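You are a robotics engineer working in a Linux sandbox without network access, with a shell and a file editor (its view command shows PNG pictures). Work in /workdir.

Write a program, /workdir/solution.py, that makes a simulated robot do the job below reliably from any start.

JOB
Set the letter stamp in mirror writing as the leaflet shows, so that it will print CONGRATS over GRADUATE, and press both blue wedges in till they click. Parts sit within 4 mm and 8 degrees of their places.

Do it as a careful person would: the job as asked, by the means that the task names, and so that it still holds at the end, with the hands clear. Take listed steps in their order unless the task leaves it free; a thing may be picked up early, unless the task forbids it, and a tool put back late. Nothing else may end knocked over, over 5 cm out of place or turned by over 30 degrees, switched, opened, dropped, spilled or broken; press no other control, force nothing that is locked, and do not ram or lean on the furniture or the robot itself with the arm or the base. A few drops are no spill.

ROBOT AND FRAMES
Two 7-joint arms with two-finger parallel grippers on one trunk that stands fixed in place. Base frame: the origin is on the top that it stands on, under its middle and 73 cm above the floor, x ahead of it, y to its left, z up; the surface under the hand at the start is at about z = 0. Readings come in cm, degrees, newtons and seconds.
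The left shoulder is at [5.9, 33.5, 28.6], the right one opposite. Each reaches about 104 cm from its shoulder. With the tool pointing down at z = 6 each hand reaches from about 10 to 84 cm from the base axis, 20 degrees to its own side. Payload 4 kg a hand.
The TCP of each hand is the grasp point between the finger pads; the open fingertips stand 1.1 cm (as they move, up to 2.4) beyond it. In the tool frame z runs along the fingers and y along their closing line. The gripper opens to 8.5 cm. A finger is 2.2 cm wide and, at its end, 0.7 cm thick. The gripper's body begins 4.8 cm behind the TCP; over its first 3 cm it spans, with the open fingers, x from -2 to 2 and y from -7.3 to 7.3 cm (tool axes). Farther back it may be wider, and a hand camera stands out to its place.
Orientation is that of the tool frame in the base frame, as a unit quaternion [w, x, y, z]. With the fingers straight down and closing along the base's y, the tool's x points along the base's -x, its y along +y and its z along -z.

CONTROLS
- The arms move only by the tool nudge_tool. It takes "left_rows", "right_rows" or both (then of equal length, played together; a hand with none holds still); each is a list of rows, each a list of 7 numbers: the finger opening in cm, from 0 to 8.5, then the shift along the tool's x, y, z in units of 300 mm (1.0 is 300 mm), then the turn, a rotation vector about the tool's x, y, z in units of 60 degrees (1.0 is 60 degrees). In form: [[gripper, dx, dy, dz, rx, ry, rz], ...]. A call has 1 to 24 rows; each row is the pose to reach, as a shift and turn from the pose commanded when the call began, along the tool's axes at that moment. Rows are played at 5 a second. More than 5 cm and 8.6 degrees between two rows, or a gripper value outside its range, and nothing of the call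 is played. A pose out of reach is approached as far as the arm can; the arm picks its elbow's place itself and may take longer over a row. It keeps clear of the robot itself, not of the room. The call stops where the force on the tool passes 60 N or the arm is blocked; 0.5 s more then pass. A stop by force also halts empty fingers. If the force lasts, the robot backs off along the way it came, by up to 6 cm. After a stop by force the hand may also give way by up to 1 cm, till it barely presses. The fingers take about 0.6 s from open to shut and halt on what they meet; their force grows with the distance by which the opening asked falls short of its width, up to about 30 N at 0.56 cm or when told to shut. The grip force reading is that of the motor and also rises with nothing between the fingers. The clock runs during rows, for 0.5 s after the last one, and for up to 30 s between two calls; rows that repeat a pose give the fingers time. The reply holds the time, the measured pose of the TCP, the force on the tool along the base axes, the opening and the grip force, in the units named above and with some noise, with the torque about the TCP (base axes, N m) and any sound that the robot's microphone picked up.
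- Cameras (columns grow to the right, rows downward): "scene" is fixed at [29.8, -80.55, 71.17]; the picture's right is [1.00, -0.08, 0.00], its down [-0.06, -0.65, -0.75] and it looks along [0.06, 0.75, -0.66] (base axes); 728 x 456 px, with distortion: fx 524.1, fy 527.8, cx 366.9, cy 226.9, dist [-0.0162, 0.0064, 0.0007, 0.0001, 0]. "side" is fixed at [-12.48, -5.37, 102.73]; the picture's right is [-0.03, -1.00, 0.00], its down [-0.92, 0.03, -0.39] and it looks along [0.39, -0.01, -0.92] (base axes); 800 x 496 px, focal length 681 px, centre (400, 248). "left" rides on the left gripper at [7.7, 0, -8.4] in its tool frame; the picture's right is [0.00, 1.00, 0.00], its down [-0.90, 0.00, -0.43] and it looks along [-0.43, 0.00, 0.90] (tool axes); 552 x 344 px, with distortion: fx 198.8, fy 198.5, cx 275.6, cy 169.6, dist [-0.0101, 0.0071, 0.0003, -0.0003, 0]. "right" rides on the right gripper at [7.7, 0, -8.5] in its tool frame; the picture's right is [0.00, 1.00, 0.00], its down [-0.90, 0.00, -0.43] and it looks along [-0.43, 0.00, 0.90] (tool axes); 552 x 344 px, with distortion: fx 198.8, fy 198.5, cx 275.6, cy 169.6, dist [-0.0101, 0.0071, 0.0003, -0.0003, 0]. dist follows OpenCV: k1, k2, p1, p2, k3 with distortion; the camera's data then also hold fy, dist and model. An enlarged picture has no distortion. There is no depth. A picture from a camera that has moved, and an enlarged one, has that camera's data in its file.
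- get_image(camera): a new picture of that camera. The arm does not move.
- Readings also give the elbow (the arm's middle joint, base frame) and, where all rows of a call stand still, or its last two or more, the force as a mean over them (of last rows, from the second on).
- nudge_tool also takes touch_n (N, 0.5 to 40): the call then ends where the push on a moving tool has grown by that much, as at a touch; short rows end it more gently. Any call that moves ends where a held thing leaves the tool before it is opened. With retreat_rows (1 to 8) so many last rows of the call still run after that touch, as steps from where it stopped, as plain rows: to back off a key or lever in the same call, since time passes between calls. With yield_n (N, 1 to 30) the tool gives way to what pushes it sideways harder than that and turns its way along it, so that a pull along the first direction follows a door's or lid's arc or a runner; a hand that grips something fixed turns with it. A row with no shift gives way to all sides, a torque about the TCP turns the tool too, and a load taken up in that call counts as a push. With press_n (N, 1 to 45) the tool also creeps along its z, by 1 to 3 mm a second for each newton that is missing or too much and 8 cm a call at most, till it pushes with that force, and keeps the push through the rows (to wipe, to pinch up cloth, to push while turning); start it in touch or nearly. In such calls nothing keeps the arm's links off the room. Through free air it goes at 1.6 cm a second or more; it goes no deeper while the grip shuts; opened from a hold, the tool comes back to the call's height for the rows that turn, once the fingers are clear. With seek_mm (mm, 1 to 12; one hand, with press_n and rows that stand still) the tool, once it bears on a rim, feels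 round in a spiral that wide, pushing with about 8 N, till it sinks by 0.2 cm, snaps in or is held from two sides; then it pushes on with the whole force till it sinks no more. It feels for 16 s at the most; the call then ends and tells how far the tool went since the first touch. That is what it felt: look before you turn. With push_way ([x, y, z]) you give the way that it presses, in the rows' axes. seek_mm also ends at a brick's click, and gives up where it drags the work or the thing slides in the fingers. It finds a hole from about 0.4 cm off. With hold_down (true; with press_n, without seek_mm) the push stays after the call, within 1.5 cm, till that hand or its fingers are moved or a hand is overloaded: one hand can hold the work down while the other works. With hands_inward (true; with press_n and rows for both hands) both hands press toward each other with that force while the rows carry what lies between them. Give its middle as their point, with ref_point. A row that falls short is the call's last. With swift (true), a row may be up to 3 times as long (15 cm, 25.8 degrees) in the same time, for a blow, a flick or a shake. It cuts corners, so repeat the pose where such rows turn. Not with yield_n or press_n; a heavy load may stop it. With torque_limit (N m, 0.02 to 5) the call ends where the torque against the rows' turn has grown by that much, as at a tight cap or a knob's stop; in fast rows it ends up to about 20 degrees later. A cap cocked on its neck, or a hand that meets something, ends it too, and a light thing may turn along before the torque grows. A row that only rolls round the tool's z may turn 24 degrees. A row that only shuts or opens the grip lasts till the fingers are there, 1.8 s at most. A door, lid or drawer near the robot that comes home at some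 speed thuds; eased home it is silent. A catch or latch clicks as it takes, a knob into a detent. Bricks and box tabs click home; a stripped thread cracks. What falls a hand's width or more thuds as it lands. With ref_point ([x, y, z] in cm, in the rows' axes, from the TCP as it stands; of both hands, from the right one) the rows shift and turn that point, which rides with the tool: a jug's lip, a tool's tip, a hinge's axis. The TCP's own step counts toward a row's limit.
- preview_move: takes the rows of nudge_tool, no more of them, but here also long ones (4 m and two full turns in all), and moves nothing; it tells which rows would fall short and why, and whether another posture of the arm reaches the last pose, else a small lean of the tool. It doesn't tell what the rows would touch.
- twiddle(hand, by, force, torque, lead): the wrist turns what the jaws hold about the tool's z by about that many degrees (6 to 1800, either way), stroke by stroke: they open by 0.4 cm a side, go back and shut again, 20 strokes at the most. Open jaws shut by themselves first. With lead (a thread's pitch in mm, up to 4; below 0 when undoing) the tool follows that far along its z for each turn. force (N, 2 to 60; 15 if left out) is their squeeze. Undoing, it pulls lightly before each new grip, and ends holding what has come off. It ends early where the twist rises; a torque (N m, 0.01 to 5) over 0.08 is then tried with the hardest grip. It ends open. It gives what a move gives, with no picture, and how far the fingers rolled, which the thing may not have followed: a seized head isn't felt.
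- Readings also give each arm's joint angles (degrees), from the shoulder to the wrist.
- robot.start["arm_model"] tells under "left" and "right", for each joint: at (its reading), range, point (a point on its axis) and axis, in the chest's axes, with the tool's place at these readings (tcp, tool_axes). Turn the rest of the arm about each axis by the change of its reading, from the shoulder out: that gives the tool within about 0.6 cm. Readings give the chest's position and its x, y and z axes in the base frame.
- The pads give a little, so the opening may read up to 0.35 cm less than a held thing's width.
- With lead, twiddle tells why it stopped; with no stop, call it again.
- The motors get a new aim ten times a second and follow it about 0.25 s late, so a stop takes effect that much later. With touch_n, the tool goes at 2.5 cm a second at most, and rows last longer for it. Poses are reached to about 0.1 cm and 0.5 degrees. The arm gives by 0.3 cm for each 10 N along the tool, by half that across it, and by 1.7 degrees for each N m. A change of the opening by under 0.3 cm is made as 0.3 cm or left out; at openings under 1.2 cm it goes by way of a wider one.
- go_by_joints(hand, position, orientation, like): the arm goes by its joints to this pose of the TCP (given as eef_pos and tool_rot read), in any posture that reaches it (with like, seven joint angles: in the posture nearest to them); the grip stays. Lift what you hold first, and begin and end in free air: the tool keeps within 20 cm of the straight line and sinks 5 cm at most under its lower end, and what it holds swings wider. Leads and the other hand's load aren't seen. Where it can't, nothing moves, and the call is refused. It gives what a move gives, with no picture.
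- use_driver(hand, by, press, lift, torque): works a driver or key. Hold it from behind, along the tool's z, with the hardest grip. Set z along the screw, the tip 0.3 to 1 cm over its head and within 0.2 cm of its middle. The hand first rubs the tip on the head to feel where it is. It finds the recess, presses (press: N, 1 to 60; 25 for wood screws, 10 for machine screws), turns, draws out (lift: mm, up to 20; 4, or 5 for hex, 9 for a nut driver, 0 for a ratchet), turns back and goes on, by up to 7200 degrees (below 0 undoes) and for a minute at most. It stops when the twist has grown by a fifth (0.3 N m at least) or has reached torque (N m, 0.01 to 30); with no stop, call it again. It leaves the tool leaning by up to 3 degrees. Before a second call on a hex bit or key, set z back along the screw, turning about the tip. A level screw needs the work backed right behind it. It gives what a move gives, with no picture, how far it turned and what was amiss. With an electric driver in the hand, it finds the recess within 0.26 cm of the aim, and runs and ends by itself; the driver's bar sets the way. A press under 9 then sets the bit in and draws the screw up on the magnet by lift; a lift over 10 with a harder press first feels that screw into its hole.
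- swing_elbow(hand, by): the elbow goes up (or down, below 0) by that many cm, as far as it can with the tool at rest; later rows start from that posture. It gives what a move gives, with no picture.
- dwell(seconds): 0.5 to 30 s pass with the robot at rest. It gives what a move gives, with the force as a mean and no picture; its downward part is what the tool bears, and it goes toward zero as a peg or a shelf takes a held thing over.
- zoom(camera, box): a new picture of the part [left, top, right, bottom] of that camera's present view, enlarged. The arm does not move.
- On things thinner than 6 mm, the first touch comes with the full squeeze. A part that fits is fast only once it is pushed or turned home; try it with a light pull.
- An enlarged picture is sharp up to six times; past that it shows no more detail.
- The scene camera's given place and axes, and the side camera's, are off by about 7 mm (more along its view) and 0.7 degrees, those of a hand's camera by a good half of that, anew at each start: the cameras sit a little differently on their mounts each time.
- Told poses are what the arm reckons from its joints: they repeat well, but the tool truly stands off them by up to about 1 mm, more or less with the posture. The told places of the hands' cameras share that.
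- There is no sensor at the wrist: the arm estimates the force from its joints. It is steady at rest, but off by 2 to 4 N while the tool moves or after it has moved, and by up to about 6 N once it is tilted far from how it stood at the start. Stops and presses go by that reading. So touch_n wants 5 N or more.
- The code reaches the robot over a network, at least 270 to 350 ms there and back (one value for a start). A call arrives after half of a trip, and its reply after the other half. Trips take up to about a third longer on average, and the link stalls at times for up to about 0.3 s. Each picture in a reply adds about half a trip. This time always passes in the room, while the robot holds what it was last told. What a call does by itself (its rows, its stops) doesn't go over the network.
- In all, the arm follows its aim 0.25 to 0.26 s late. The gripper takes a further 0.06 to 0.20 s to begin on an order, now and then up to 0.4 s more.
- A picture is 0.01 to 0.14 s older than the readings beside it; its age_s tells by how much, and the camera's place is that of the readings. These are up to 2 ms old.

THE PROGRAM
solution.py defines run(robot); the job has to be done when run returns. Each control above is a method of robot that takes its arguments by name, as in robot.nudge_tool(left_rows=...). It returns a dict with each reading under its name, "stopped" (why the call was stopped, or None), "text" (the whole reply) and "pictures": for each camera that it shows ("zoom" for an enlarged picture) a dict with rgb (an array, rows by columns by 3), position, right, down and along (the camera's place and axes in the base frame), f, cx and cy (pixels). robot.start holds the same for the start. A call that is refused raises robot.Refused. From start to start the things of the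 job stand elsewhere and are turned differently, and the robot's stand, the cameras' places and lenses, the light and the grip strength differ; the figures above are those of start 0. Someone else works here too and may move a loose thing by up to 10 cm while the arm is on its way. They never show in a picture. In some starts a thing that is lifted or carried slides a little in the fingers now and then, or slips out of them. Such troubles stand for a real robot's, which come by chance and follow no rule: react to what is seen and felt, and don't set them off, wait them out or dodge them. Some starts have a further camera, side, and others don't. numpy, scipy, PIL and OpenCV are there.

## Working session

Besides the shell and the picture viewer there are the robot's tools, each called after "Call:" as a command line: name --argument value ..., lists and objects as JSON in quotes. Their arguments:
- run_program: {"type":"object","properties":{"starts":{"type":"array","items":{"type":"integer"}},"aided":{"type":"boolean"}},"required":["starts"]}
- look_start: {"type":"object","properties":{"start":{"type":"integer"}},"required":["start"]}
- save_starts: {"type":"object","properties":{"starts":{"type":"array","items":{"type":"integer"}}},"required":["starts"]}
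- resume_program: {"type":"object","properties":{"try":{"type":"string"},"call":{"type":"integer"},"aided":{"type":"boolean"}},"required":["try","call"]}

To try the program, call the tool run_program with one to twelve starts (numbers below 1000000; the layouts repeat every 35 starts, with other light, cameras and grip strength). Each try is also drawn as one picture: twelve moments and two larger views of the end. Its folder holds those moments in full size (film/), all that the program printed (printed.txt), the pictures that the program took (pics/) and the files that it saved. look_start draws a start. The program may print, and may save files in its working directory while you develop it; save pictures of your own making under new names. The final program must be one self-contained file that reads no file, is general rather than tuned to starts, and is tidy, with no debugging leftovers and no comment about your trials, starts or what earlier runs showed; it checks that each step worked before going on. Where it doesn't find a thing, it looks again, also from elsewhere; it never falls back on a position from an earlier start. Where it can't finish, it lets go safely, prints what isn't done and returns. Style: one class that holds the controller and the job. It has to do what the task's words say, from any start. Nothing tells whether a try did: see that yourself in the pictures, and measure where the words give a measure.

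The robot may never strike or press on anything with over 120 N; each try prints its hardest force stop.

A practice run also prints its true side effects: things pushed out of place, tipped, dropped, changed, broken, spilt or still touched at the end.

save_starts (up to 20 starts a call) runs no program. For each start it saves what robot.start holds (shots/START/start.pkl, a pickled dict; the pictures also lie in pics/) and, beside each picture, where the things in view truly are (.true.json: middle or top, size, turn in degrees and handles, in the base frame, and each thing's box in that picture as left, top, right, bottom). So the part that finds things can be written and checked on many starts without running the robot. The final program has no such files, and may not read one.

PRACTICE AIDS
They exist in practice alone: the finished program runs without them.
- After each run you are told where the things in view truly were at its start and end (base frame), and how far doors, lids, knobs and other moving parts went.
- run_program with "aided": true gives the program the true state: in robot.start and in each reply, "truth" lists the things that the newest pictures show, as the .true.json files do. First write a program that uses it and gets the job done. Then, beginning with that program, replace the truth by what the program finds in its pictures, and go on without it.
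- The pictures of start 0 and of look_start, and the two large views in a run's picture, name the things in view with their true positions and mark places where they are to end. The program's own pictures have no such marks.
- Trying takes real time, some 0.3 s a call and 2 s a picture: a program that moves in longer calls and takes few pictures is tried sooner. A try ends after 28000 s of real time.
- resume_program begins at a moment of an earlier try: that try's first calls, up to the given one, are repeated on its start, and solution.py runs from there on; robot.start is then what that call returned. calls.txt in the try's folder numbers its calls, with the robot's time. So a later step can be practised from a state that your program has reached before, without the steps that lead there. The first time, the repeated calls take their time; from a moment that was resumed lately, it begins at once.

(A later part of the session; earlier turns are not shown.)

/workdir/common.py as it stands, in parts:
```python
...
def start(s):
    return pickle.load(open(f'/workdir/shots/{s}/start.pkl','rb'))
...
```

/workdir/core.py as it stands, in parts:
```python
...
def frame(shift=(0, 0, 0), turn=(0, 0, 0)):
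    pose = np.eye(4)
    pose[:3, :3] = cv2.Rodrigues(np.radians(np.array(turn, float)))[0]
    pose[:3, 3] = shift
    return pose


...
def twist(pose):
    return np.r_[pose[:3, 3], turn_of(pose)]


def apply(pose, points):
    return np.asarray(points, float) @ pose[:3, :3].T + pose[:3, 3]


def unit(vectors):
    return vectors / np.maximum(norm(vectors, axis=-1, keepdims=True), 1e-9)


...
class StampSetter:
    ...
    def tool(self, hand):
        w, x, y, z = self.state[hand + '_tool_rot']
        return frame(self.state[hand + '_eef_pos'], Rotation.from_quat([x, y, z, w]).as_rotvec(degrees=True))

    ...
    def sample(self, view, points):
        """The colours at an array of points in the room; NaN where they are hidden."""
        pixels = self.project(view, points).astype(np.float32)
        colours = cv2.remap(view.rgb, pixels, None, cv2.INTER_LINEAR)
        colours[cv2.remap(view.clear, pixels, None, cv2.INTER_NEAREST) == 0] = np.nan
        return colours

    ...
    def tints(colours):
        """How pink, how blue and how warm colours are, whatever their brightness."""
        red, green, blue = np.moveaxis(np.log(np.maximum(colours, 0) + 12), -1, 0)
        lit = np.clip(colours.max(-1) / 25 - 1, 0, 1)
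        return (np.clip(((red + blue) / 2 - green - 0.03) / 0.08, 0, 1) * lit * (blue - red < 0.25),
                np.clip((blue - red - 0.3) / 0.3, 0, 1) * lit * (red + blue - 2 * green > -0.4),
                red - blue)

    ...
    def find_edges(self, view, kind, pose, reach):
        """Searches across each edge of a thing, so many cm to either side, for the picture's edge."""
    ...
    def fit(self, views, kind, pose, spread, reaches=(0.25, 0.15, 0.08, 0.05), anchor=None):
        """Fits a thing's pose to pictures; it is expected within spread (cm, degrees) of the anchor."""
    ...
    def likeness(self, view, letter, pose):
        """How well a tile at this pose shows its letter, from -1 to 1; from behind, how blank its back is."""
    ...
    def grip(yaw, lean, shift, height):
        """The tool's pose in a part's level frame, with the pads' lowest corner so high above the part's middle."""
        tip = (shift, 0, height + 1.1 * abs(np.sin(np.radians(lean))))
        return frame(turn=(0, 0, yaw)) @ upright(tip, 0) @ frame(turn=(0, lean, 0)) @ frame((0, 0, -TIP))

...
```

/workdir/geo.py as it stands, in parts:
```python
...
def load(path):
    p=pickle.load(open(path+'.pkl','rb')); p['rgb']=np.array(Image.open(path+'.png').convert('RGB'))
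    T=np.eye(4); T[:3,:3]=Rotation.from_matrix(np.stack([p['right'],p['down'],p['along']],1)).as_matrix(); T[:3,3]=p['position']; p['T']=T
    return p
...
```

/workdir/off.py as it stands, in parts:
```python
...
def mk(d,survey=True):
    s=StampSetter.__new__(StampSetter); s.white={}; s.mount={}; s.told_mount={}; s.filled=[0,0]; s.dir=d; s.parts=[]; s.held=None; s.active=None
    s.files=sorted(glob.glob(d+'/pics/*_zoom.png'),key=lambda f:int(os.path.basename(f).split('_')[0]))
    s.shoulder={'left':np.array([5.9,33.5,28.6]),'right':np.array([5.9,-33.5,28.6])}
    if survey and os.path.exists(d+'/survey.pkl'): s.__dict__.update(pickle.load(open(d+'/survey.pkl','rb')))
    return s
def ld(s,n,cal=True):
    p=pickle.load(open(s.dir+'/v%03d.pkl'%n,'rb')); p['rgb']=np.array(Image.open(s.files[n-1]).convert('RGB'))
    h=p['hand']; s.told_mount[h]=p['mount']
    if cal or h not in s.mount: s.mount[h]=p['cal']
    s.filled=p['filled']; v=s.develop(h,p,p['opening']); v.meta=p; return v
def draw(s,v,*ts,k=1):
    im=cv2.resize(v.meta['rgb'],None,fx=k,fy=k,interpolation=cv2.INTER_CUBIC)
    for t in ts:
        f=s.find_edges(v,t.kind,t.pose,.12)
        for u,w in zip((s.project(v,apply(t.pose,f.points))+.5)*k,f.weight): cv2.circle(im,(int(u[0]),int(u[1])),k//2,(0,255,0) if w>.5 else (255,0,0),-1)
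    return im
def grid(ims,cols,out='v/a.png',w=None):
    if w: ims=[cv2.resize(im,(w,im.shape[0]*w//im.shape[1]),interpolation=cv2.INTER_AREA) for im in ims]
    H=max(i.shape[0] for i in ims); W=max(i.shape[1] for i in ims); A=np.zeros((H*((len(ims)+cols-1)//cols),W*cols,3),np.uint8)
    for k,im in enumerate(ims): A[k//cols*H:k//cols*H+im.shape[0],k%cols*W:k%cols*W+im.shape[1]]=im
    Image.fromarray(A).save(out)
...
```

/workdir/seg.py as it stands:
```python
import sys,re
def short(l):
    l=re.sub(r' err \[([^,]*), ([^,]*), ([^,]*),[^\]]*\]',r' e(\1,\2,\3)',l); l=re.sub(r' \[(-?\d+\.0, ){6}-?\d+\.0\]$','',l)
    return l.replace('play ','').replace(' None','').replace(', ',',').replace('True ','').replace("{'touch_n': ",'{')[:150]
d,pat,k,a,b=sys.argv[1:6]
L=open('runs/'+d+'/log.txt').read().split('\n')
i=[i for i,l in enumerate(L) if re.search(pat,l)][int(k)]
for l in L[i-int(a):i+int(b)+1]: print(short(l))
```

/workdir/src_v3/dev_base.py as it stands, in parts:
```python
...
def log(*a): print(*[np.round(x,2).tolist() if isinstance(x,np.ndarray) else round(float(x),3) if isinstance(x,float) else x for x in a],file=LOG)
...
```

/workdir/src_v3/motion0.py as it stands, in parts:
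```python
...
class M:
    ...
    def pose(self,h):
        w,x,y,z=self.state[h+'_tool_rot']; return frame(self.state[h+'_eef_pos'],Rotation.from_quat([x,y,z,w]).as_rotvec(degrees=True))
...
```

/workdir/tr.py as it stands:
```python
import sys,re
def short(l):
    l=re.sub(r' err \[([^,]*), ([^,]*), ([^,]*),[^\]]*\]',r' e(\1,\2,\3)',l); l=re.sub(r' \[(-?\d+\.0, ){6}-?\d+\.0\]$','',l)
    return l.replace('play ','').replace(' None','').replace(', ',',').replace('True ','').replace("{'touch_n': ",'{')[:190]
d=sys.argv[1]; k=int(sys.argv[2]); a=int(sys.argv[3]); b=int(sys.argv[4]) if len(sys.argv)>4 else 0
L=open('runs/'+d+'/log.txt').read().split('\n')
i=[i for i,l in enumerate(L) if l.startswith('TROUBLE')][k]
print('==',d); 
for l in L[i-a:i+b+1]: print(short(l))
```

```bash
cd /workdir && for k in 0 1 2; do python3 tr.py 020_start21 $k 5; done;  for k in 0 1 2; do python3 tr.py 020_start16 $k 6; done; python3 tr.py 020_start17 0 6; for k in 0 1; do python3 tr.py 020_start18 $k 6; done
```

```text
== 020_start21
identify N [18.37,36.1,1.12,-0.61,-0.17,89.38] s0.94 v1.00
right 2 t 213.2 at [18.76,36.25,5.55] e(-0.02,-0.13,-0.1) F [1.7,-1.7,-0.8] w 2.7 {10}
right 4 t 214.8 at [18.85,36.21,3.66] e(0.05,-0.1,-0.21) F [1.7,-0.7,-0.6] w 2.7 {10}
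right 2 t 216.2 at [18.82,36.22,3.65] e(0.02,-0.11,-0.2) F [1.4,0.1,-0.9] w 1.79 
right 3 False t 217.6 at [18.73,36.29,6.96] e(-0.04,-0.17,0.99) F [1.2,-0.5,0.8] w 1.79 
TROUBLE the letter N did not stay between the fingers t 217.6
== 020_start21
left 11 t 581.7 at [21.83,57.86,25.11] e(-0.16,0.15,-0.11) F [0.6,-1.4,0.8] w 3.0 
PREVIEW right hand would fall short: row 20 (row 20: the arm would meet the robot's body; short by 1.4 cm and 18.0 degrees; another posture of the arm reaches the last pose)
INFEASIBLE right 2.901 [0.44,0.0,2.65,0.0,24.0,0.0]
PLAN direct right D [37.53,30.38,0.78,-0.65,0.46,-49.16] s0.96 v1.00 cost 3.007 grip [0.44,-0.0,2.65,37.42,-0.0,176.07] open 2.9 slack 0 rest [0.0,0.0,0.0] 5.4s
right 49 False t 596.3 at [37.61,7.08,16.3] e(10.54,15.38,-13.68) F [-0.3,0.6,0.5] w 2.89 
TROUBLE the hand did not get to the letter D t 596.3
== 020_start21
left 16 t 627.0 at [22.02,58.0,25.0] e(0.02,-0.0,0.0) F [0.4,0.8,0.2] w 8.51 
PREVIEW right hand would fall short: row 20 (row 20: the arm would meet the robot's body; short by 1.3 cm and 16.0 degrees; another posture of the arm reaches the last pose)
INFEASIBLE right 2.901 [0.44,0.0,2.65,0.0,24.0,0.0]
PLAN direct right D [37.53,30.38,0.78,-0.65,0.46,-49.16] s0.96 v1.00 cost 4.007 grip [0.44,-0.0,2.65,37.42,-0.0,176.07] open 2.9 slack 0 rest [0.0,0.0,0.0] 6.6s
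right 49 False t 640.8 at [37.7,7.09,16.46] e(10.52,15.31,-13.85) F [2.3,-0.9,-0.3] w 2.89 
TROUBLE the hand did not get to the letter D t 640.8
== 020_start16
identify T [35.43,13.48,1.07,-0.74,-0.69,-169.8] s0.97 v1.00
right 2 t 291.1 at [35.7,13.55,5.63] e(-0.06,0.01,-0.03) F [-0.6,1.1,0.7] w 3.29 {10}
right 4 t 292.7 at [35.74,13.56,3.61] e(-0.0,-0.01,-0.02) F [-0.5,0.0,1.7] w 3.29 {10}
right 2 t 294.0 at [35.72,13.59,3.65] e(-0.02,-0.04,-0.06) F [-0.6,-0.1,2.4] w 2.41 
right 3 t 295.4 at [35.78,13.57,8.25] e(-0.0,0.02,-0.16) F [-0.6,-0.2,-0.1] w 2.41 
right 11 False t 298.4 at [36.93,-2.43,7.22] e(-0.01,0.01,-0.07) F [0.1,2.2,1.9] w 0.0 stopped in row 11 (right hand): the held thing left the tool; the commanded pose is now the measured on
TROUBLE the letter T did not get to its place t 298.4
== 020_start16
right 4 t 643.2 at [22.19,-38.44,8.19] e(-0.05,0.04,0.04) F [0.1,0.6,-1.0] w 2.41 
right 11 t 646.2 at [32.32,-4.93,7.28] e(-0.05,0.07,-0.02) F [0.3,-0.8,1.0] w 2.41 
view 111 right f 1085.5
grip A [0.05,-0.06,-0.09,-0.0,-16.55,0.01] tight 0.277 loose 0.434 [0.04,0.03,-0.09,0.06,-16.45,0.17]
view 112 right f 199.3
holder False [-0.09,0.03,0.03,-0.01,-0.09,-0.08] 0.701 0.686
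TROUBLE the holder is not where it was seen t 646.2
== 020_start16
DONE A 35.887
FILL 1 T t 716.5
right 17 t 722.3 at [21.95,-58.02,24.96] e(-0.05,0.02,0.04) F [1.1,1.5,-0.1] w 3.0 
PLAN direct left T [20.33,-21.41,0.77,12.23,-15.53,-73.25] s0.91 v1.00 cost 0.837 grip [-0.92,0.0,2.65,-18.82,0.0,179.01] open 3.3 slack 0 rest [0.0,0.0,0.0] 5.2s
left 35 t 732.8 at [17.32,-19.53,7.64] e(-0.11,0.13,-0.0) F [1.4,1.6,-1.4] w 3.29 
view 124 left f 1041.4
TROUBLE the letter T is not where it was seen t 732.8
== 020_start17
identify wedge [20.79,5.17,0.98,0.71,-0.95,83.17] s1.00 v1.00
left 2 t 414.5 at [20.87,5.57,5.55] e(0.01,-0.04,-0.03) F [-2.5,0.6,1.9] w 3.36 {10}
left 4 t 416.2 at [20.84,5.59,3.55] e(0.03,-0.01,-0.03) F [-1.9,0.1,2.4] w 3.36 {10}
left 2 t 417.8 at [20.83,5.6,3.55] e(0.02,0.0,-0.03) F [-1.9,0.1,2.6] w 2.4 
left 3 t 419.3 at [20.83,5.53,8.05] e(0.01,-0.01,-0.03) F [-1.3,0.4,-1.0] w 2.4 
left 4 False t 421.1 at [32.03,16.21,7.18] e(-0.01,-0.04,-0.02) F [-1.6,0.5,-0.4] w 0.0 stopped in row 4 (left hand): the held thing left the tool; the commanded pose is now the measured one
TROUBLE a wedge did not get to its place t 421.1
== 020_start18
left 8 t 313.3 at [13.36,-21.1,7.92] e(-0.06,0.15,-0.15) F [1.1,1.3,0.5] w 3.32 
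view 73 left f 1044.1
identify S [12.67,-24.81,0.98,0.42,0.87,78.32] s0.98 v1.00
left 2 t 316.1 at [13.12,-22.43,5.47] e(-0.05,0.1,-0.05) F [0.1,1.2,-0.3] w 3.32 {10}
left 4 t 317.7 at [12.93,-23.21,3.66] e(-0.06,0.11,-0.07) F [-0.7,0.2,0.8] w 3.32 {10}
left 2 t 319.3 at [12.93,-23.19,3.71] e(-0.06,0.11,-0.12) F [-0.2,0.0,4.1] w 0.0 
TROUBLE the letter S did not stay between the fingers t 319.3
== 020_start18
left 14 t 394.4 at [42.7,-20.55,8.37] e(-0.12,0.11,-0.08) F [-0.8,-1.1,0.7] w 3.32 
view 86 left f 1015.5
identify G [43.33,-19.42,1.2,1.56,18.27,11.01] s0.97 v1.00
left 2 t 397.1 at [42.55,-19.94,6.31] e(-0.01,0.08,-0.15) F [-0.9,-1.2,0.7] w 3.32 {10}
left 4 t 398.7 at [42.75,-19.75,4.27] e(0.0,0.04,-0.09) F [-0.4,0.1,1.6] w 3.32 {10}
left 2 t 400.3 at [42.71,-19.77,4.34] e(-0.03,0.05,-0.16) F [-1.3,-0.1,3.6] w 0.0 
TROUBLE the letter G did not stay between the fingers t 400.3
```

```bash
cd /workdir && ls runs/020_start23 | grep -v '^v[0-9]' | tr '\n' ' '; grep -n -B3 -A3 ' 393.3' runs/020_start23/calls.txt | cut -c1-300; grep -n 't 393.3' runs/020_start23/log.txt | cut -c1-400; grep -n 't 419.4\|t 442.8\|t 767.0' runs/020_start23/log.txt | cut -c1-300;  grep -n 't 596.3\|t 217.6' runs/020_start21/log.txt | cut -c1-300; python3 tr.py 020_start18 0 8 12;  cat off.py
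```

```text
calls.txt fill00.pkl fill01.pkl fill02.pkl fill03.pkl fill04.pkl fill05.pkl fill06.pkl fill07.pkl fill08.pkl fill09.pkl fill10.pkl fill11.pkl fill12.pkl fill13.pkl fill14.pkl fill15.pkl fill16.pkl fill17.pkl fill18.pkl fill19.pkl film film.png log.txt pics printed.txt solution.py survey.pkl trouble1.pkl trouble2.pkl trouble3.pkl trouble4.pkl trouble5.pkl 215-215 386.1 s nudge_tool
216-216 386.5 s preview_move
217-217 392.2 s nudge_tool
218:218 393.3 s nudge_tool
219-219 393.6 s zoom
220-220 396.3 s nudge_tool
221-221 396.6 s zoom
300:play left 28 False t 393.3 at [33.76, 4.24, 16.91] err [-26.06, -5.52, -8.94, -0.18, 0.28, -26.44] F [-0.4, 1.5, 0.2] w 3.29 None  [176.0, -50.0, 96.0, 108.0, 52.0, 75.0, -19.0]
301:TROUBLE the hand did not get to the letter R t 393.3
336:play left 31 False t 419.4 at [34.25, 9.45, 18.8] err [-34.34, -4.79, -3.61, -7.12, 0.62, -32.6] F [-0.7, 1.0, -0.9] w 2.92 None  [176.0, -53.0, 94.0, 103.0, 49.0, 90.0, -23.0]
337:TROUBLE the hand did not get to the letter R t 419.4
370:play left 30 False t 442.8 at [32.36, -1.18, 14.49] err [-17.37, -5.43, -10.27, 4.08, 0.73, -18.95] F [0.4, 0.0, -0.3] w 2.92 None  [175.0, -57.0, 92.0, 115.0, 64.0, 64.0, -24.0]
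371:TROUBLE the hand did not get to the letter R t 442.8
645:play right 37 False t 767.0 at [32.53, -9.87, 18.27] err [-9.35, 28.48, -3.0, 8.26, -5.24, 31.36] F [-2.1, -1.9, -0.7] w 3.29 None  [175.0, -59.0, 92.0, 100.0, 46.0, 94.0, -85.0]
646:TROUBLE the hand did not get to the letter U t 767.0
187:play right 3 False t 217.6 at [18.73, 36.29, 6.96] err [-0.04, -0.17, 0.99, 0.28, -0.04, -0.05] F [1.2, -0.5, 0.8] w 1.79 None 
188:TROUBLE the letter N did not stay between the fingers t 217.6
507:play right 49 False t 596.3 at [37.61, 7.08, 16.3] err [10.54, 15.38, -13.68, 4.06, -0.14, 8.76] F [-0.3, 0.6, 0.5] w 2.89 None  [175.0, -65.0, 94.0, 95.0, 51.0, 65.0, -143.0]
508:TROUBLE the hand did not get to the letter D t 596.3
== 020_start18
FILL 0 S t 309.7
PLAN direct left S [12.84,-24.67,0.65,-0.26,-0.61,78.3] s0.95 v1.00 cost 1.064 grip [-1.52,0.0,2.65,-37.42,0.0,176.07] open 3.3 slack 0 rest [0.0,0.0,0.0] 0.9s
left 8 t 313.3 at [13.36,-21.1,7.92] e(-0.06,0.15,-0.15) F [1.1,1.3,0.5] w 3.32 
view 73 left f 1044.1
identify S [12.67,-24.81,0.98,0.42,0.87,78.32] s0.98 v1.00
left 2 t 316.1 at [13.12,-22.43,5.47] e(-0.05,0.1,-0.05) F [0.1,1.2,-0.3] w 3.32 {10}
left 4 t 317.7 at [12.93,-23.21,3.66] e(-0.06,0.11,-0.07) F [-0.7,0.2,0.8] w 3.32 {10}
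left 2 t 319.3 at [12.93,-23.19,3.71] e(-0.06,0.11,-0.12) F [-0.2,0.0,4.1] w 0.0 
TROUBLE the letter S did not stay between the fingers t 319.3
view 74 left f 199.3
troubleview 74
left 2 t 321.2 at [12.92,-23.19,3.61] e(-0.1,0.12,-0.03) F [1.1,1.0,0.2] w 3.28 
left 3 t 322.6 at [13.35,-21.18,8.18] e(-0.09,0.17,-0.1) F [-1.0,1.0,-1.1] w 3.28 
INSPECT [7,0]
left 16 t 326.7 at [29.05,-5.42,13.99] e(-0.05,-0.04,0.02) F [-0.4,-0.5,1.0] w 8.52 
view 75 left f 473.1
holder [-0.1,-0.06,0.0,-0.23,-0.05,-0.03] 1.0 1.0
seat C [-0.01,-0.03,-0.09] 0.863
seat O [0.0,-0.03,0.74] 0.802
seat N [0.02,-0.02,-0.6] 0.789
seat G [0.02,-0.03,-0.54] 0.796
import sys,pickle,time,glob,os,subprocess
from PIL import Image
subprocess.run('cd src; cat a_head.py b_move.py c_see.py d_survey.py $(ls e_*.py 2>/dev/null) > ../core.py',shell=True)
exec(compile(open('core.py').read(),'core.py','exec'))
np.set_printoptions(precision=2,suppress=True,linewidth=200)
def brief(t): return None if t is None else '%s %s s%.2f v%.2f'%(t.kind,np.round(twist(t.pose),2).tolist(),t.score,t.seen)
def mk(d,survey=True):
    s=StampSetter.__new__(StampSetter); s.white={}; s.mount={}; s.told_mount={}; s.filled=[0,0]; s.dir=d; s.parts=[]; s.held=None; s.active=None
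    s.files=sorted(glob.glob(d+'/pics/*_zoom.png'),key=lambda f:int(os.path.basename(f).split('_')[0]))
    s.shoulder={'left':np.array([5.9,33.5,28.6]),'right':np.array([5.9,-33.5,28.6])}
    if survey and os.path.exists(d+'/survey.pkl'): s.__dict__.update(pickle.load(open(d+'/survey.pkl','rb')))
    return s
def ld(s,n,cal=True):
    p=pickle.load(open(s.dir+'/v%03d.pkl'%n,'rb')); p['rgb']=np.array(Image.open(s.files[n-1]).convert('RGB'))
    h=p['hand']; s.told_mount[h]=p['mount']
    if cal or h not in s.mount: s.mount[h]=p['cal']
    s.filled=p['filled']; v=s.develop(h,p,p['opening']); v.meta=p; return v
def draw(s,v,*ts,k=1):
    im=cv2.resize(v.meta['rgb'],None,fx=k,fy=k,interpolation=cv2.INTER_CUBIC)
    for t in ts:
        f=s.find_edges(v,t.kind,t.pose,.12)
        for u,w in zip((s.project(v,apply(t.pose,f.points))+.5)*k,f.weight): cv2.circle(im,(int(u[0]),int(u[1])),k//2,(0,255,0) if w>.5 else (255,0,0),-1)
    return im
def grid(ims,cols,out='v/a.png',w=None):
    if w: ims=[cv2.resize(im,(w,im.shape[0]*w//im.shape[1]),interpolation=cv2.INTER_AREA) for im in ims]
    H=max(i.shape[0] for i in ims); W=max(i.shape[1] for i in ims); A=np.zeros((H*((len(ims)+cols-1)//cols),W*cols,3),np.uint8)
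    for k,im in enumerate(ims): A[k//cols*H:k//cols*H+im.shape[0],k%cols*W:k%cols*W+im.shape[1]]=im
    Image.fromarray(A).save(out)
def mapim(s,views):
    with np.errstate(all='ignore'):
        cs=np.array([s.sample(v,TABLE) for v in views]); d=np.array([norm(TABLE-v.pose[:3,3],axis=-1) for v in views]); d[np.isnan(cs[...,0])]=1e9
    im=np.nan_to_num(np.take_along_axis(cs,d.argmin(0)[None,...,None],0)[0]).clip(0,255).astype(np.uint8)
    b=s.blocked; im[b&~ndimage.binary_erosion(b)]=(255,0,0)
    return im[::-1,::-1].copy()
```

```bash
cd /workdir && cat > ja.py <<'EOF'
import sys,re
d,h=sys.argv[1:3]; a=float(sys.argv[3]) if len(sys.argv)>3 else 0; b=float(sys.argv[4]) if len(sys.argv)>4 else 1e9
for l in open('runs/'+d+'/log.txt'):
    m=re.search(r'play %s (\d+) (\w+) t ([\d.]+) at (\[.*?\]).*(\[(-?\d+\.0, ){6}-?\d+\.0\])$'%h,l)
    if m and a<=float(m[3])<=b and int(m[1])>7: print(m[1],m[2][0],m[3],[round(x) for x in eval(m[4])],[int(x) for x in eval(m[5])])
EOF
python3 ja.py 020_start23 left 0 460; python3 - <<'EOF'
import pickle,glob
s=pickle.load(open(glob.glob('/workdir/shots/*/start.pkl')[0],'rb'))
for h in ('left','right'): print(h,s['arm_model'][h]['range'],s['arm_model'][h]['at'])
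print(s['arm_model']['left']['point'],s['arm_model']['left']['axis'])
EOF
```

```text
23 T 8.0 [22, 58, 25] [5, 2, 66, 117, -2, 62, 65]
11 T 18.8 [33, 40, 28] [32, -4, 45, 115, 3, 68, 102]
16 T 29.6 [22, 58, 25] [0, 2, 60, 116, -2, 63, 65]
18 T 96.2 [37, 21, 26] [38, 7, 19, 109, -2, 65, 127]
11 T 103.6 [39, 12, 16] [68, 36, 42, 96, -9, 69, 54]
12 T 108.5 [28, 16, 19] [102, -10, 50, 143, 35, 30, -55]
13 T 114.1 [45, 1, 16] [72, 44, 59, 88, -40, 70, -61]
19 T 123.7 [33, 6, 28] [80, 14, 45, 99, -10, 71, 57]
11 T 141.4 [22, 58, 25] [45, -7, 99, 117, 8, 62, 53]
8 T 217.1 [38, 38, 8] [107, -37, 129, 137, 18, 14, 16]
19 T 230.5 [28, 21, 7] [142, -48, 109, 136, 50, 41, 65]
21 T 250.0 [40, 38, 8] [126, -30, 144, 138, 15, 5, -3]
21 T 263.6 [35, 28, 7] [131, -53, 110, 126, 48, 52, 83]
25 T 278.9 [34, 27, 8] [157, -26, 142, 133, 31, 30, -85]
8 F 295.1 [35, 8, 5] [175, -59, 110, 119, 69, 60, -104]
12 T 304.3 [33, 38, 8] [102, -52, 104, 134, 54, 46, -112]
12 T 315.9 [36, 8, 7] [174, -57, 107, 117, 65, 62, -100]
8 F 322.1 [37, 8, 5] [174, -59, 110, 117, 69, 60, -101]
17 T 334.1 [22, 58, 25] [67, -61, 59, 116, 49, 101, -13]
28 F 393.3 [34, 4, 17] [176, -50, 96, 108, 52, 75, -19]
16 T 409.9 [22, 58, 25] [64, -56, 62, 117, 48, 95, -8]
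31 F 419.4 [34, 9, 19] [176, -53, 94, 103, 49, 90, -23]
16 T 433.7 [22, 58, 25] [67, -60, 59, 117, 49, 100, -12]
30 F 442.8 [32, -1, 14] [175, -57, 92, 115, 64, 64, -24]
16 T 457.4 [22, 58, 25] [65, -58, 61, 116, 48, 98, -10]
left [[-175.0, 175.0], [-126.0, 126.0], [-175.0, 175.0], [2.0, 145.0], [-175.0, 175.0], [-117.0, 117.0], [-175.0, 175.0]] [33.9, 22.8, 69.96, 86.4, -21.42, 85.69, -143.84]
right [[-175.0, 175.0], [-126.0, 126.0], [-175.0, 175.0], [2.0, 145.0], [-175.0, 175.0], [-117.0, 117.0], [-175.0, 175.0]] [36.98, 17.39, -7.99, 85.55, 2.46, 77.25, 134.8]
[[6.0, 33.0, -12.83], [6.3, 33.45, 0.0], [13.42, 29.43, 19.4], [20.52, 24.39, 38.56], [37.63, 36.17, 36.77], [46.17, 42.4, 35.98], [46.19, 42.38, 19.24]] [[0.0, 0.0, -1.0], [0.5578, 0.83, 0.0], [0.3216, -0.2161, 0.9219], [-0.5277, 0.7675, 0.364], [0.8049, 0.5887, -0.0747], [-0.5904, 0.8071, -0.0002], [0.0005, 0.0001, -1.0]]
```

```bash
cd /workdir && cat > t.py <<'EOF'
from off import *
s=mk('runs/020_start18')
grid([ld(s,n).meta['rgb'] for n in (73,74,86,87)],2,w=552)
EOF
python3 t.py; python3 tr.py 020_start18 0 -20 30 | cut -c1-150;  grep -n 'identify S\|identify G' runs/020_start18/log.txt
```

```text
== 020_start18
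holder [0.06,-0.02,0.04,0.01,-0.04,0.09] 0.999 1.0
view 77 left f 1191.9
identify S [12.25,-25.2,0.67,0.13,-0.44,83.99] s0.96 v1.00
STOCKED {} AADEGRSTUww
FILL 0 S t 331.4
PLAN direct left S [12.25,-25.2,0.67,0.13,-0.44,83.99] s0.96 v1.00 cost 1.64 grip [-0.92,0.0,2.65,0.0,-12.0,0.0] open 3.3 slack 0 rest [0.0,0.0,0.0] 1
left 24 t 340.1 at [12.38,-23.38,7.88] e(-0.02,-0.04,-0.06) F [-0.5,-0.5,0.7] w 3.28 
view 78 left f 1024.1
identify S [12.26,-25.1,0.8,0.4,-0.08,83.91] s0.88 v1.00
left 2 t 342.8 at [12.38,-23.78,5.43] e(0.01,-0.04,-0.02) F [-0.2,-0.3,0.6] w 3.28 {10}
left 4 t 344.4 at [12.37,-24.22,3.47] e(-0.02,0.0,-0.01) F [-0.5,0.4,-0.1] w 3.28 {10}
60:identify G [43.69, -19.6, 0.82, 3.16, 18.98, 11.13] s0.93 v1.00
62:identify G [37.81, -25.47, 1.06, 1.41, 0.61, 13.19] s0.93 v1.00
76:identify S [12.84, -24.67, 0.65, -0.26, -0.61, 78.3] s0.95 v1.00
190:identify G [37.46, -25.37, 1.2, 0.03, 0.27, 13.68] s0.92 v1.00
284:identify S [12.67, -24.81, 0.98, 0.42, 0.87, 78.32] s0.98 v1.00
310:identify S [12.25, -25.2, 0.67, 0.13, -0.44, 83.99] s0.96 v1.00
316:identify S [12.26, -25.1, 0.8, 0.4, -0.08, 83.91] s0.88 v1.00
372:identify G [43.33, -19.42, 1.2, 1.56, 18.27, 11.01] s0.97 v1.00
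400:identify G [44.1, -20.08, 0.78, 6.83, 6.78, 23.78] s0.94 v1.00
406:identify G [43.96, -20.1, 1.0, 6.05, 5.47, 23.59] s0.89 v1.00
```

View /workdir/v/a.png

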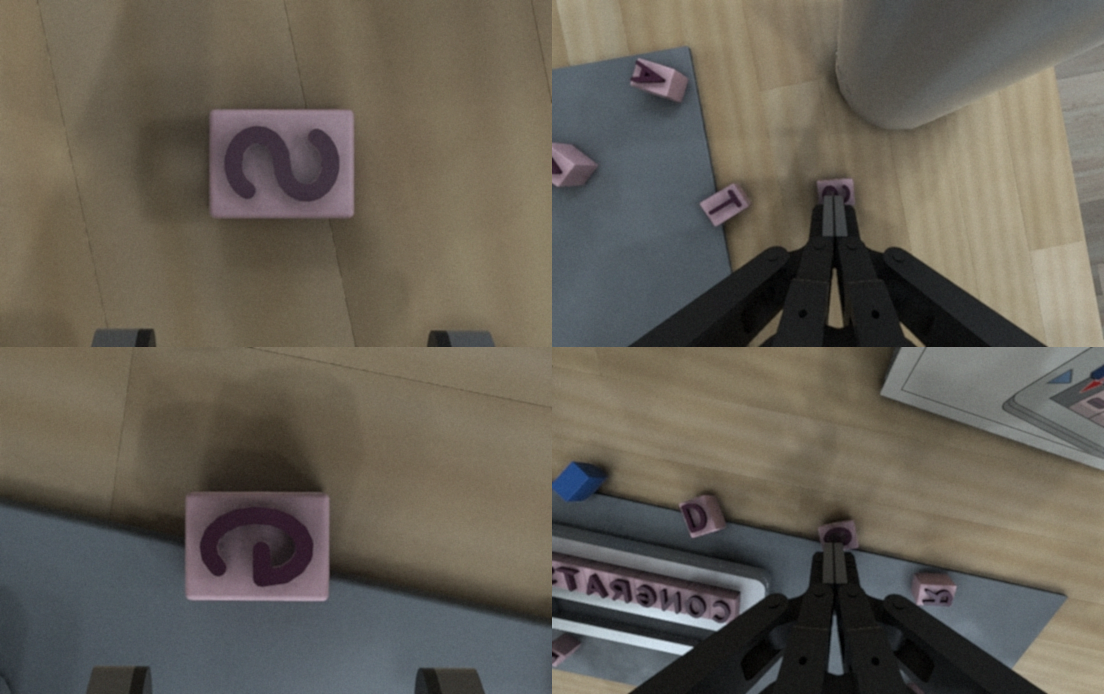

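```bash
cd /workdir && cat > zs.py <<'EOF'
from off import *
import re
from multiprocessing import Pool
def one(d):
    s=mk(d); out=[]; L=open(d+'/log.txt').read().split('\n')
    for i,l in enumerate(L):
        if l.startswith('identify') and L[i+1].startswith('play') and 'touch_n' in L[i+1]:
            n=int(L[i-1].split()[1]); v=ld(s,n); t=np.array(eval(re.search(r'\[.*?\]',l)[0])); P=frame(t[:3],t[3:])
            ring=np.array([[(t[0]+1.9*np.cos(a),t[1]+1.9*np.sin(a),.2) for a in np.radians(range(0,360,10))]])
            w=s.tints(s.sample(v,ring))[2][0]; w=w[~np.isnan(w)]
            out.append((v.hand[0],l.split()[1][0],t[2],np.degrees(np.arccos(P[2,2])),np.percentile(w,10),np.percentile(w,90),n))
    return d,out
if __name__=='__main__':
    R=Pool(8).map(one,sys.argv[1:]); pickle.dump(R,open('zs.pkl','wb'))
    for d,o in R:
        print(d[5:],' '.join('%s:'%h+' '.join('%+.2f%s'%(z-(.72 if lo>.3 else 1.12),'t' if lo>.3 else '') for hh,k,z,t,lo,hi,n in o if hh==h and (lo>.3 or hi<.2)) for h in 'lr'))
EOF
python3 zs.py runs/020_start* runs/015_start*; nproc
```

```text
020_start15 l:+0.05 +0.01 +0.03 +0.03t +0.00 r:-0.01 +0.01 -0.03
020_start16 l:-0.04 -0.18 -0.03 -0.06 -0.06 +0.00t -0.05 r:-0.05 -0.05 -0.01 -0.05
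020_start17 l:-0.03t -0.03 -0.05 -0.05 -0.14 -0.05 -0.02 -0.18 r:-0.01 -0.01 +0.02
020_start18 l:+0.05 +0.08 +0.08 +0.08 +0.08 +0.05 -0.05 +0.08 +0.08 +0.07 r:
020_start19 l:-0.05 -0.07 -0.08 -0.08 -0.09 -0.22 -0.04 +0.00 r:-0.09
020_start21 l:+0.06 -0.08 +0.08 +0.07 -0.08 r:+0.00 +0.00 -0.05 -0.04 -0.04 -0.03
020_start22 l:+0.00t -0.03t -0.07 -0.02t -0.04 -0.02 r:-0.02 -0.02 -0.01 +0.01
020_start23 l:+0.04 +0.09t +0.07 r:+0.02 +0.03 +0.01 +0.01 -0.16
015_start1 l:-0.12 -0.12 -0.11 -0.10 -0.06 r:+0.08 +0.07 +0.06 +0.08
015_start10 l:+0.01 -0.02 -0.02 r:-0.11 -0.13 -0.09 -0.09 -0.09 -0.10
015_start12 l: r:
015_start13 l:-0.01 +0.03t r:+0.02 -0.03 -0.04 -0.02 -0.05 -0.04 -0.16
015_start20 l:+0.08 r:-0.01
015_start5 l:+0.01 +0.04 +0.06 +0.05 +0.02 +0.00 -0.12 r:+0.00 -0.01 -0.05 -0.01 +0.01 -0.13 -0.01 +0.03
015_start8 l:-0.10 -0.06 -0.06 -0.07 -0.05 -0.08 -0.06 -0.07 r:+0.04
015_start9 l:+0.08 +0.07t +0.08 +0.08 +0.18t +0.05 +0.06 +0.07 r:-0.07 -0.05 -0.21
2
```

```bash
cd /workdir && for d in runs/020_start* runs/015_start* runs/019_start12; do echo -n "${d:5} "; grep '^cal' $d/log.txt | python3 -c "
import sys,re
for l in sys.stdin:
    a,b=[eval(x) for x in re.findall(r'\[.*?\]',l)]; print(l.split()[1][0],a[:3],'Hz',b[2],b[3:5],end=' | ')
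print()"; done
```

```text
020_start15 r [-0.02, 0.18, -0.49] Hz 1.94 [0.34, -0.15] | l [-0.06, 0.28, 0.29] Hz 1.96 [0.2, -0.22] | 
020_start16 r [-0.24, 0.13, 0.22] Hz 1.88 [0.13, -0.12] | l [0.49, -0.09, -0.42] Hz 1.84 [0.14, -0.11] | 
020_start17 r [-0.06, 0.57, 0.16] Hz 1.87 [0.06, -0.1] | l [0.08, 0.15, 0.32] Hz 1.86 [0.15, -0.05] | 
020_start18 r [0.07, -0.12, -0.51] Hz 1.9 [1.1, -0.53] | l [-0.43, -0.11, -0.12] Hz 1.97 [0.07, -0.18] | 
020_start19 r [-0.16, -0.34, 0.92] Hz 1.83 [-0.15, -0.15] | l [-0.17, -0.28, -0.37] Hz 1.81 [-0.05, 0.09] | 
020_start21 r [0.3, 0.23, 0.48] Hz 1.88 [0.12, -0.17] | l [0.01, -0.04, 0.39] Hz 1.97 [0.06, -0.01] | 
020_start22 r [0.1, -0.24, -0.2] Hz 1.91 [0.29, -0.2] | l [0.28, -0.2, 0.14] Hz 1.9 [0.13, -0.25] | 
020_start23 r [0.48, -0.0, -0.55] Hz 1.93 [0.08, 0.03] | l [-0.11, 0.16, 0.02] Hz 1.96 [0.01, 0.03] | 
015_start1 r [0.33, 0.2, 0.1] Hz 2.03 [0.38, 0.03] | l [-0.01, -0.57, -0.72] Hz 1.79 [0.12, -0.07] | 
015_start10 r [-0.33, 0.02, -0.62] Hz 1.81 [0.09, -0.17] | l [-0.31, 0.2, -0.48] Hz 1.93 [0.06, -0.19] | 
015_start12 r [0.28, 0.27, 0.94] Hz 1.9 [-3.72, 0.07] | l [0.06, -0.19, 0.91] Hz 1.81 [-3.98, 0.41] | 
015_start13 r [0.28, 0.27, 0.09] Hz 1.86 [0.34, -0.14] | l [-0.28, -0.15, 0.4] Hz 1.91 [0.2, -0.42] | 
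015_start20 r [0.13, -0.28, 0.06] Hz 1.92 [-0.11, -0.31] | l [0.25, -0.49, -0.06] Hz 2.0 [-0.17, 0.12] | 
015_start5 r [-0.09, 0.02, -0.36] Hz 1.88 [0.13, -0.2] | l [-0.37, -0.29, 0.32] Hz 1.93 [0.03, -0.2] | 
015_start8 r [0.21, -0.12, 0.42] Hz 1.93 [0.31, -0.0] | l [0.18, -0.34, -0.5] Hz 1.84 [0.17, 0.12] | 
015_start9 r [-0.42, 0.23, 0.17] Hz 1.83 [-0.16, 0.1] | l [0.19, -0.46, -0.02] Hz 1.99 [0.01, 0.03] | 
019_start12 r [0.27, 0.23, 1.0] Hz 1.83 [-3.68, 0.12] | l [0.08, -0.09, 0.97] Hz 1.79 [-3.81, 0.34] | 
```

```bash
cd /workdir && cat > t.py <<'EOF'
from off import *
s=mk('runs/020_start16')
ims=[ld(s,111).meta['rgb']]
v=ld(s,112); ims.append(draw(s,v,SimpleNamespace(kind='holder',pose=v.meta['holder']),k=2))
ims+=[ld(s,n).meta['rgb'] for n in (124,125)]
grid(ims,2,w=600)
EOF
python3 t.py; grep -h '^holder' runs/020_*/log.txt | python3 -c "
import sys,numpy as np
a=np.array([[float(x) for x in l.split()[-2:]] for l in sys.stdin]); print(len(a),np.percentile(a[:,0],[0,1,5,25,50]),np.percentile(a[:,1],[0,1,5,25,50]))"; grep -c 'joint 1 at' runs/020_*/log.txt; grep -h PREVIEW runs/020_*/log.txt | sed 's/.*(row [0-9]*: //; s/;.*//; s/(1 is.*//' | sort | uniq -c;  grep 'identify T' runs/020_start16/log.txt
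```

```text
215 [0.      0.77596 0.8732  0.9355  1.     ] [0.      0.29598 0.423   0.589   0.671  ]
runs/020_start15/log.txt:0
runs/020_start16/log.txt:0
runs/020_start17/log.txt:0
runs/020_start18/log.txt:0
runs/020_start19/log.txt:0
runs/020_start21/log.txt:7
runs/020_start22/log.txt:0
runs/020_start23/log.txt:107
    114 joint 1 at its end 
      9 joint 1, 7 at its end 
      7 the arm would meet the other arm
      2 the arm would meet the robot's body
identify T [20.33, -21.41, 0.77, 12.23, -15.53, -73.25] s0.91 v1.00
identify T [35.4, 13.58, 0.95, -0.31, -0.36, -170.08] s0.89 v1.00
identify T [35.43, 13.48, 1.07, -0.74, -0.69, -169.8] s0.97 v1.00
identify T [27.86, 9.14, 1.11, -0.17, -0.59, -90.71] s0.98 v1.00
identify T [17.1, -16.6, 0.96, -0.08, 0.09, -105.34] s0.97 v1.00
identify T [16.94, -16.63, 0.72, 0.54, 0.26, -105.77] s0.98 v1.00
```

View /workdir/v/a.png

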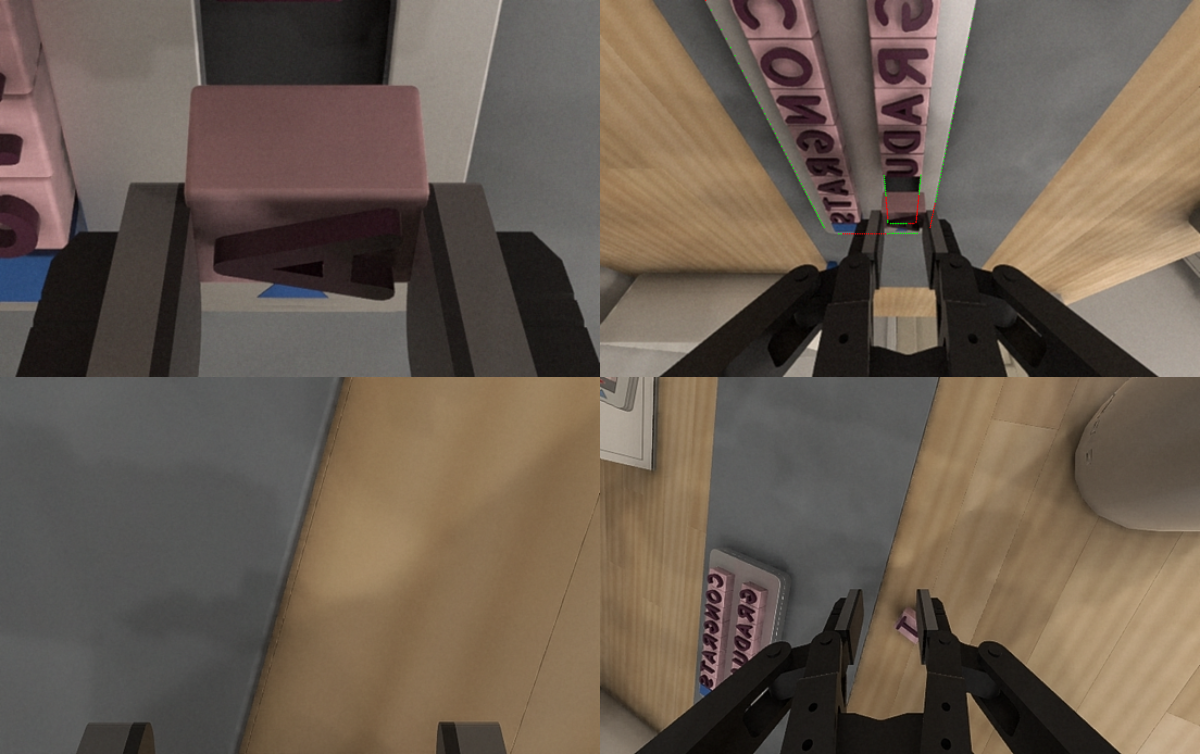

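```bash
cd /workdir && grep -h '^grip' runs/020_*/log.txt runs/019_*/log.txt | python3 -c "
import sys,re,numpy as np
R=[]
for l in sys.stdin:
    w=l.split(); t=float(w[w.index('tight')+1]); o=float(w[w.index('loose')+1]); a,b=[eval(x) for x in re.findall(r'\[.*?\]',l)]; R.append((t,o,w[1],a,b))
print(len(R),np.percentile([r[0] for r in R],[0,1,5,25,50]).round(2))
for r in sorted(R)[:12]: print(r)
print()
for r in R:
    if r[1]>r[0]+.1: print(r)
"; python3 seg.py 020_start16 'grip A.*tight 0.277' 0 11 0; python3 tr.py 020_start16 1 0 14
```

```text
211 [0.28 0.51 0.6  0.7  0.75]
(0.277, 0.434, 'A', [0.05, -0.06, -0.09, -0.0, -16.55, 0.01], [0.04, 0.03, -0.09, 0.06, -16.45, 0.17])
(0.348, 0.531, 'R', [-0.33, -0.0, -0.39, -0.12, -0.09, 0.55], [-0.32, -0.03, -0.35, -0.09, -0.02, 0.61])
(0.508, 0.576, 'G', [0.0, -0.02, -0.01, -0.09, 0.84, -0.17], [-0.29, 0.07, -0.3, 0.48, -1.17, -0.25])
(0.516, 0.543, 'S', [0.01, -0.01, -0.0, -0.03, 0.44, 0.28], [-0.03, 0.06, -0.11, 0.04, 0.17, 0.19])
(0.518, 0.592, 'A', [-0.02, -0.01, -0.01, -0.02, 0.42, -0.04], [-0.04, 0.06, -0.18, 0.37, -16.99, -0.08])
(0.555, 0.677, 'S', [0.02, -0.01, -0.1, 0.06, -2.33, -0.17], [0.01, 0.11, -0.15, 0.25, -2.14, -0.17])
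(0.558, 0.662, 'G', [0.18, 0.01, -0.24, 0.12, -0.69, 0.25], [0.17, 0.05, -0.26, 0.19, -0.52, 0.28])
(0.594, 0.629, 'N', [-0.07, -0.14, -0.01, 0.18, -0.47, -1.85], [0.11, 0.04, -0.33, 2.02, 0.4, -1.27])
(0.594, 0.966, 'wedge', [0.38, -0.0, -0.41, 0.17, 1.36, -0.14], [0.35, -0.0, -0.41, 0.09, 1.66, -0.27])
(0.598, 0.762, 'E', [0.11, 0.09, -0.09, 0.07, -5.61, -0.11], [0.17, 0.07, -0.07, -0.05, -5.66, -0.28])
(0.599, 0.612, 'N', [0.03, 0.01, -0.0, 0.09, 0.14, 0.2], [-0.09, -0.02, -0.09, 0.54, -0.12, -0.11])
(0.606, 0.591, 'S', [-0.01, 0.08, -0.01, 0.04, 0.8, 0.4], [0.02, 0.04, -0.03, 0.14, 1.1, 0.1])

(0.348, 0.531, 'R', [-0.33, -0.0, -0.39, -0.12, -0.09, 0.55], [-0.32, -0.03, -0.35, -0.09, -0.02, 0.61])
(0.277, 0.434, 'A', [0.05, -0.06, -0.09, -0.0, -16.55, 0.01], [0.04, 0.03, -0.09, 0.06, -16.45, 0.17])
(0.745, 0.9, 'T', [-0.12, 0.01, -0.29, -0.37, -1.29, 0.1], [-0.14, 0.1, -0.31, -0.11, -1.04, 0.14])
(0.555, 0.677, 'S', [0.02, -0.01, -0.1, 0.06, -2.33, -0.17], [0.01, 0.11, -0.15, 0.25, -2.14, -0.17])
(0.695, 0.999, 'wedge', [-0.04, 0.09, -0.11, -0.01, -4.52, -0.16], [0.02, 0.07, -0.11, -0.01, -4.55, -0.19])
(0.609, 0.996, 'wedge', [0.23, -0.01, -0.21, 0.01, 1.18, 0.09], [0.22, -0.02, -0.19, -0.0, 1.27, -0.02])
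(0.75, 0.857, 'D', [0.05, 0.04, -0.26, -1.06, -3.06, 1.86], [0.03, 0.04, -0.22, -0.96, -3.07, 1.78])
(0.594, 0.966, 'wedge', [0.38, -0.0, -0.41, 0.17, 1.36, -0.14], [0.35, -0.0, -0.41, 0.09, 1.66, -0.27])
(0.558, 0.662, 'G', [0.18, 0.01, -0.24, 0.12, -0.69, 0.25], [0.17, 0.05, -0.26, 0.19, -0.52, 0.28])
(0.598, 0.762, 'E', [0.11, 0.09, -0.09, 0.07, -5.61, -0.11], [0.17, 0.07, -0.07, -0.05, -5.66, -0.28])
(0.687, 0.963, 'wedge', [0.38, -0.01, -0.66, -0.18, -25.95, 1.23], [0.38, 0.04, -0.61, -0.21, -26.05, 1.34])
(0.726, 1.0, 'wedge', [0.0, 0.01, -0.04, 0.04, -4.35, -0.08], [0.01, -0.05, -0.13, 0.08, -4.19, -0.18])
left 23 t 632.3 at [22.01,57.91,25.3] e(0.01,0.09,-0.3) F [0.6,0.0,0.2] w 3.0 
PLAN direct right A [20.67,-36.72,0.85,2.12,-0.18,-53.02] s0.86 v1.00 cost 1.753 grip [0.44,-0.0,2.65,37.42,-0.0,176.07] open 3.3 slack 0 rest [0.0,0.
right 11 t 635.7 at [21.7,-38.87,8.06] e(-0.23,0.23,0.02) F [0.6,-0.5,0.4] w 3.29 
view 110 right f 978.4
identify A [20.78,-36.42,1.06,0.22,0.64,-54.35] s0.87 v1.00
right 2 t 638.7 at [21.41,-37.45,5.51] e(-0.08,0.09,0.05) F [0.0,0.5,0.9] w 3.29 {10}
right 4 t 640.3 at [21.03,-36.72,3.7] e(-0.06,-0.03,0.03) F [0.3,-0.6,-0.3] w 3.29 {10}
right 2 t 641.6 at [21.04,-36.73,3.72] e(-0.06,-0.03,0.01) F [0.4,-0.7,0.0] w 2.41 
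right 4 t 643.2 at [22.19,-38.44,8.19] e(-0.05,0.04,0.04) F [0.1,0.6,-1.0] w 2.41 
right 11 t 646.2 at [32.32,-4.93,7.28] e(-0.05,0.07,-0.02) F [0.3,-0.8,1.0] w 2.41 
view 111 right f 1085.5
grip A [0.05,-0.06,-0.09,-0.0,-16.55,0.01] tight 0.277 loose 0.434 [0.04,0.03,-0.09,0.06,-16.45,0.17]
== 020_start16
TROUBLE the holder is not where it was seen t 646.2
view 113 right f 199.3
troubleview 113
right 25 t 656.4 at [31.79,-23.28,7.09] e(0.01,0.11,0.04) F [1.9,2.2,0.4] w 2.41 
right 2 t 658.0 at [31.69,-23.19,4.81] e(0.01,-0.02,0.05) F [0.0,-0.2,2.1] w 2.41 {10}
right 7 False t 660.1 at [31.76,-23.19,3.71] e(-0.54,0.03,-0.67) F [0.5,0.5,2.8] w 2.41 stopped in row 6 (right hand): the force on the tool changed by as much as was asked; the commanded po
right 2 t 661.5 at [31.76,-23.19,3.71] e(-0.0,0.0,0.0) F [0.2,0.4,2.2] w 3.29 
right 3 t 662.9 at [34.48,-20.45,8.28] e(-0.04,-0.03,-0.06) F [-0.4,1.1,-0.5] w 3.29 
view 114 right f 1041.4
identify D [31.07,-23.78,1.14,3.76,1.97,-134.38] s0.61 v1.00
STUDY False [31.03,-23.99,1.18] {'A': 1}
right 7 t 666.2 at [34.45,-21.94,8.17] e(-0.01,-0.07,0.01) F [-0.2,-0.1,-0.9] w 8.51 
view 115 right f 1073.4
right 12 t 670.1 at [32.96,-27.43,8.13] e(-0.06,0.05,0.05) F [-0.1,1.6,0.8] w 8.51 
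view 116 right f 1063.1
```

```bash
cd /workdir && cat > t.py <<'EOF'
from off import *
s=mk('runs/020_start16')
v=ld(s,111); g=s.grip(180,-24,.54,.01); print(twist(g@frame(turn=(0,180,0))))
P=v.tool@inv(g); ims=[]
F=[s.fit([v],'A',P@frame((x,0,z),(0,p,0)),(.2,.1,.2,1,10,1)) for x in (0,.4,-.4) for z in (0,-.4) for p in range(-45,46,15)]
F.sort(key=lambda f:-f.score)
for f in F[:6]: print(round(f.score,2),twist(inv(P)@f.pose),s.likeness(v,'A',f.pose),s.find_edges(v,'A',f.pose,.12).support,unit(apply(inv(f.pose),v.pose[:3,3])))
grid([draw(s,v,SimpleNamespace(kind='A',pose=P),k=2),draw(s,v,F[0],k=2)],2,w=600)
EOF
python3 t.py
```

```text
[  0.44  -0.     2.65  37.42  -0.   176.07]
0.71 [  0.32  -0.06   0.08   0.1  -62.39  -0.42] 0.6824297 0.7462554340227453 [ 0.89  0.02 -0.46]
0.71 [  0.29  -0.05   0.06   0.19 -62.63  -0.51] 0.6821818 0.7358916430113509 [ 0.88  0.03 -0.47]
0.7 [  0.25  -0.05   0.03   0.27 -63.05  -0.68] 0.6823393 0.7214829643667747 [ 0.88  0.03 -0.47]
0.63 [  0.08  -0.06  -0.22  -0.1  -24.31   0.03] 0.6 0.6538461538461539 [0.98 0.02 0.19]
0.62 [  0.13  -0.06  -0.2   -0.08 -25.47  -0.01] 0.6 0.64 [0.99 0.02 0.17]
0.62 [  0.2   -0.06  -0.22   0.04 -30.56  -0.1 ] 0.6 0.64 [1.   0.02 0.09]
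```

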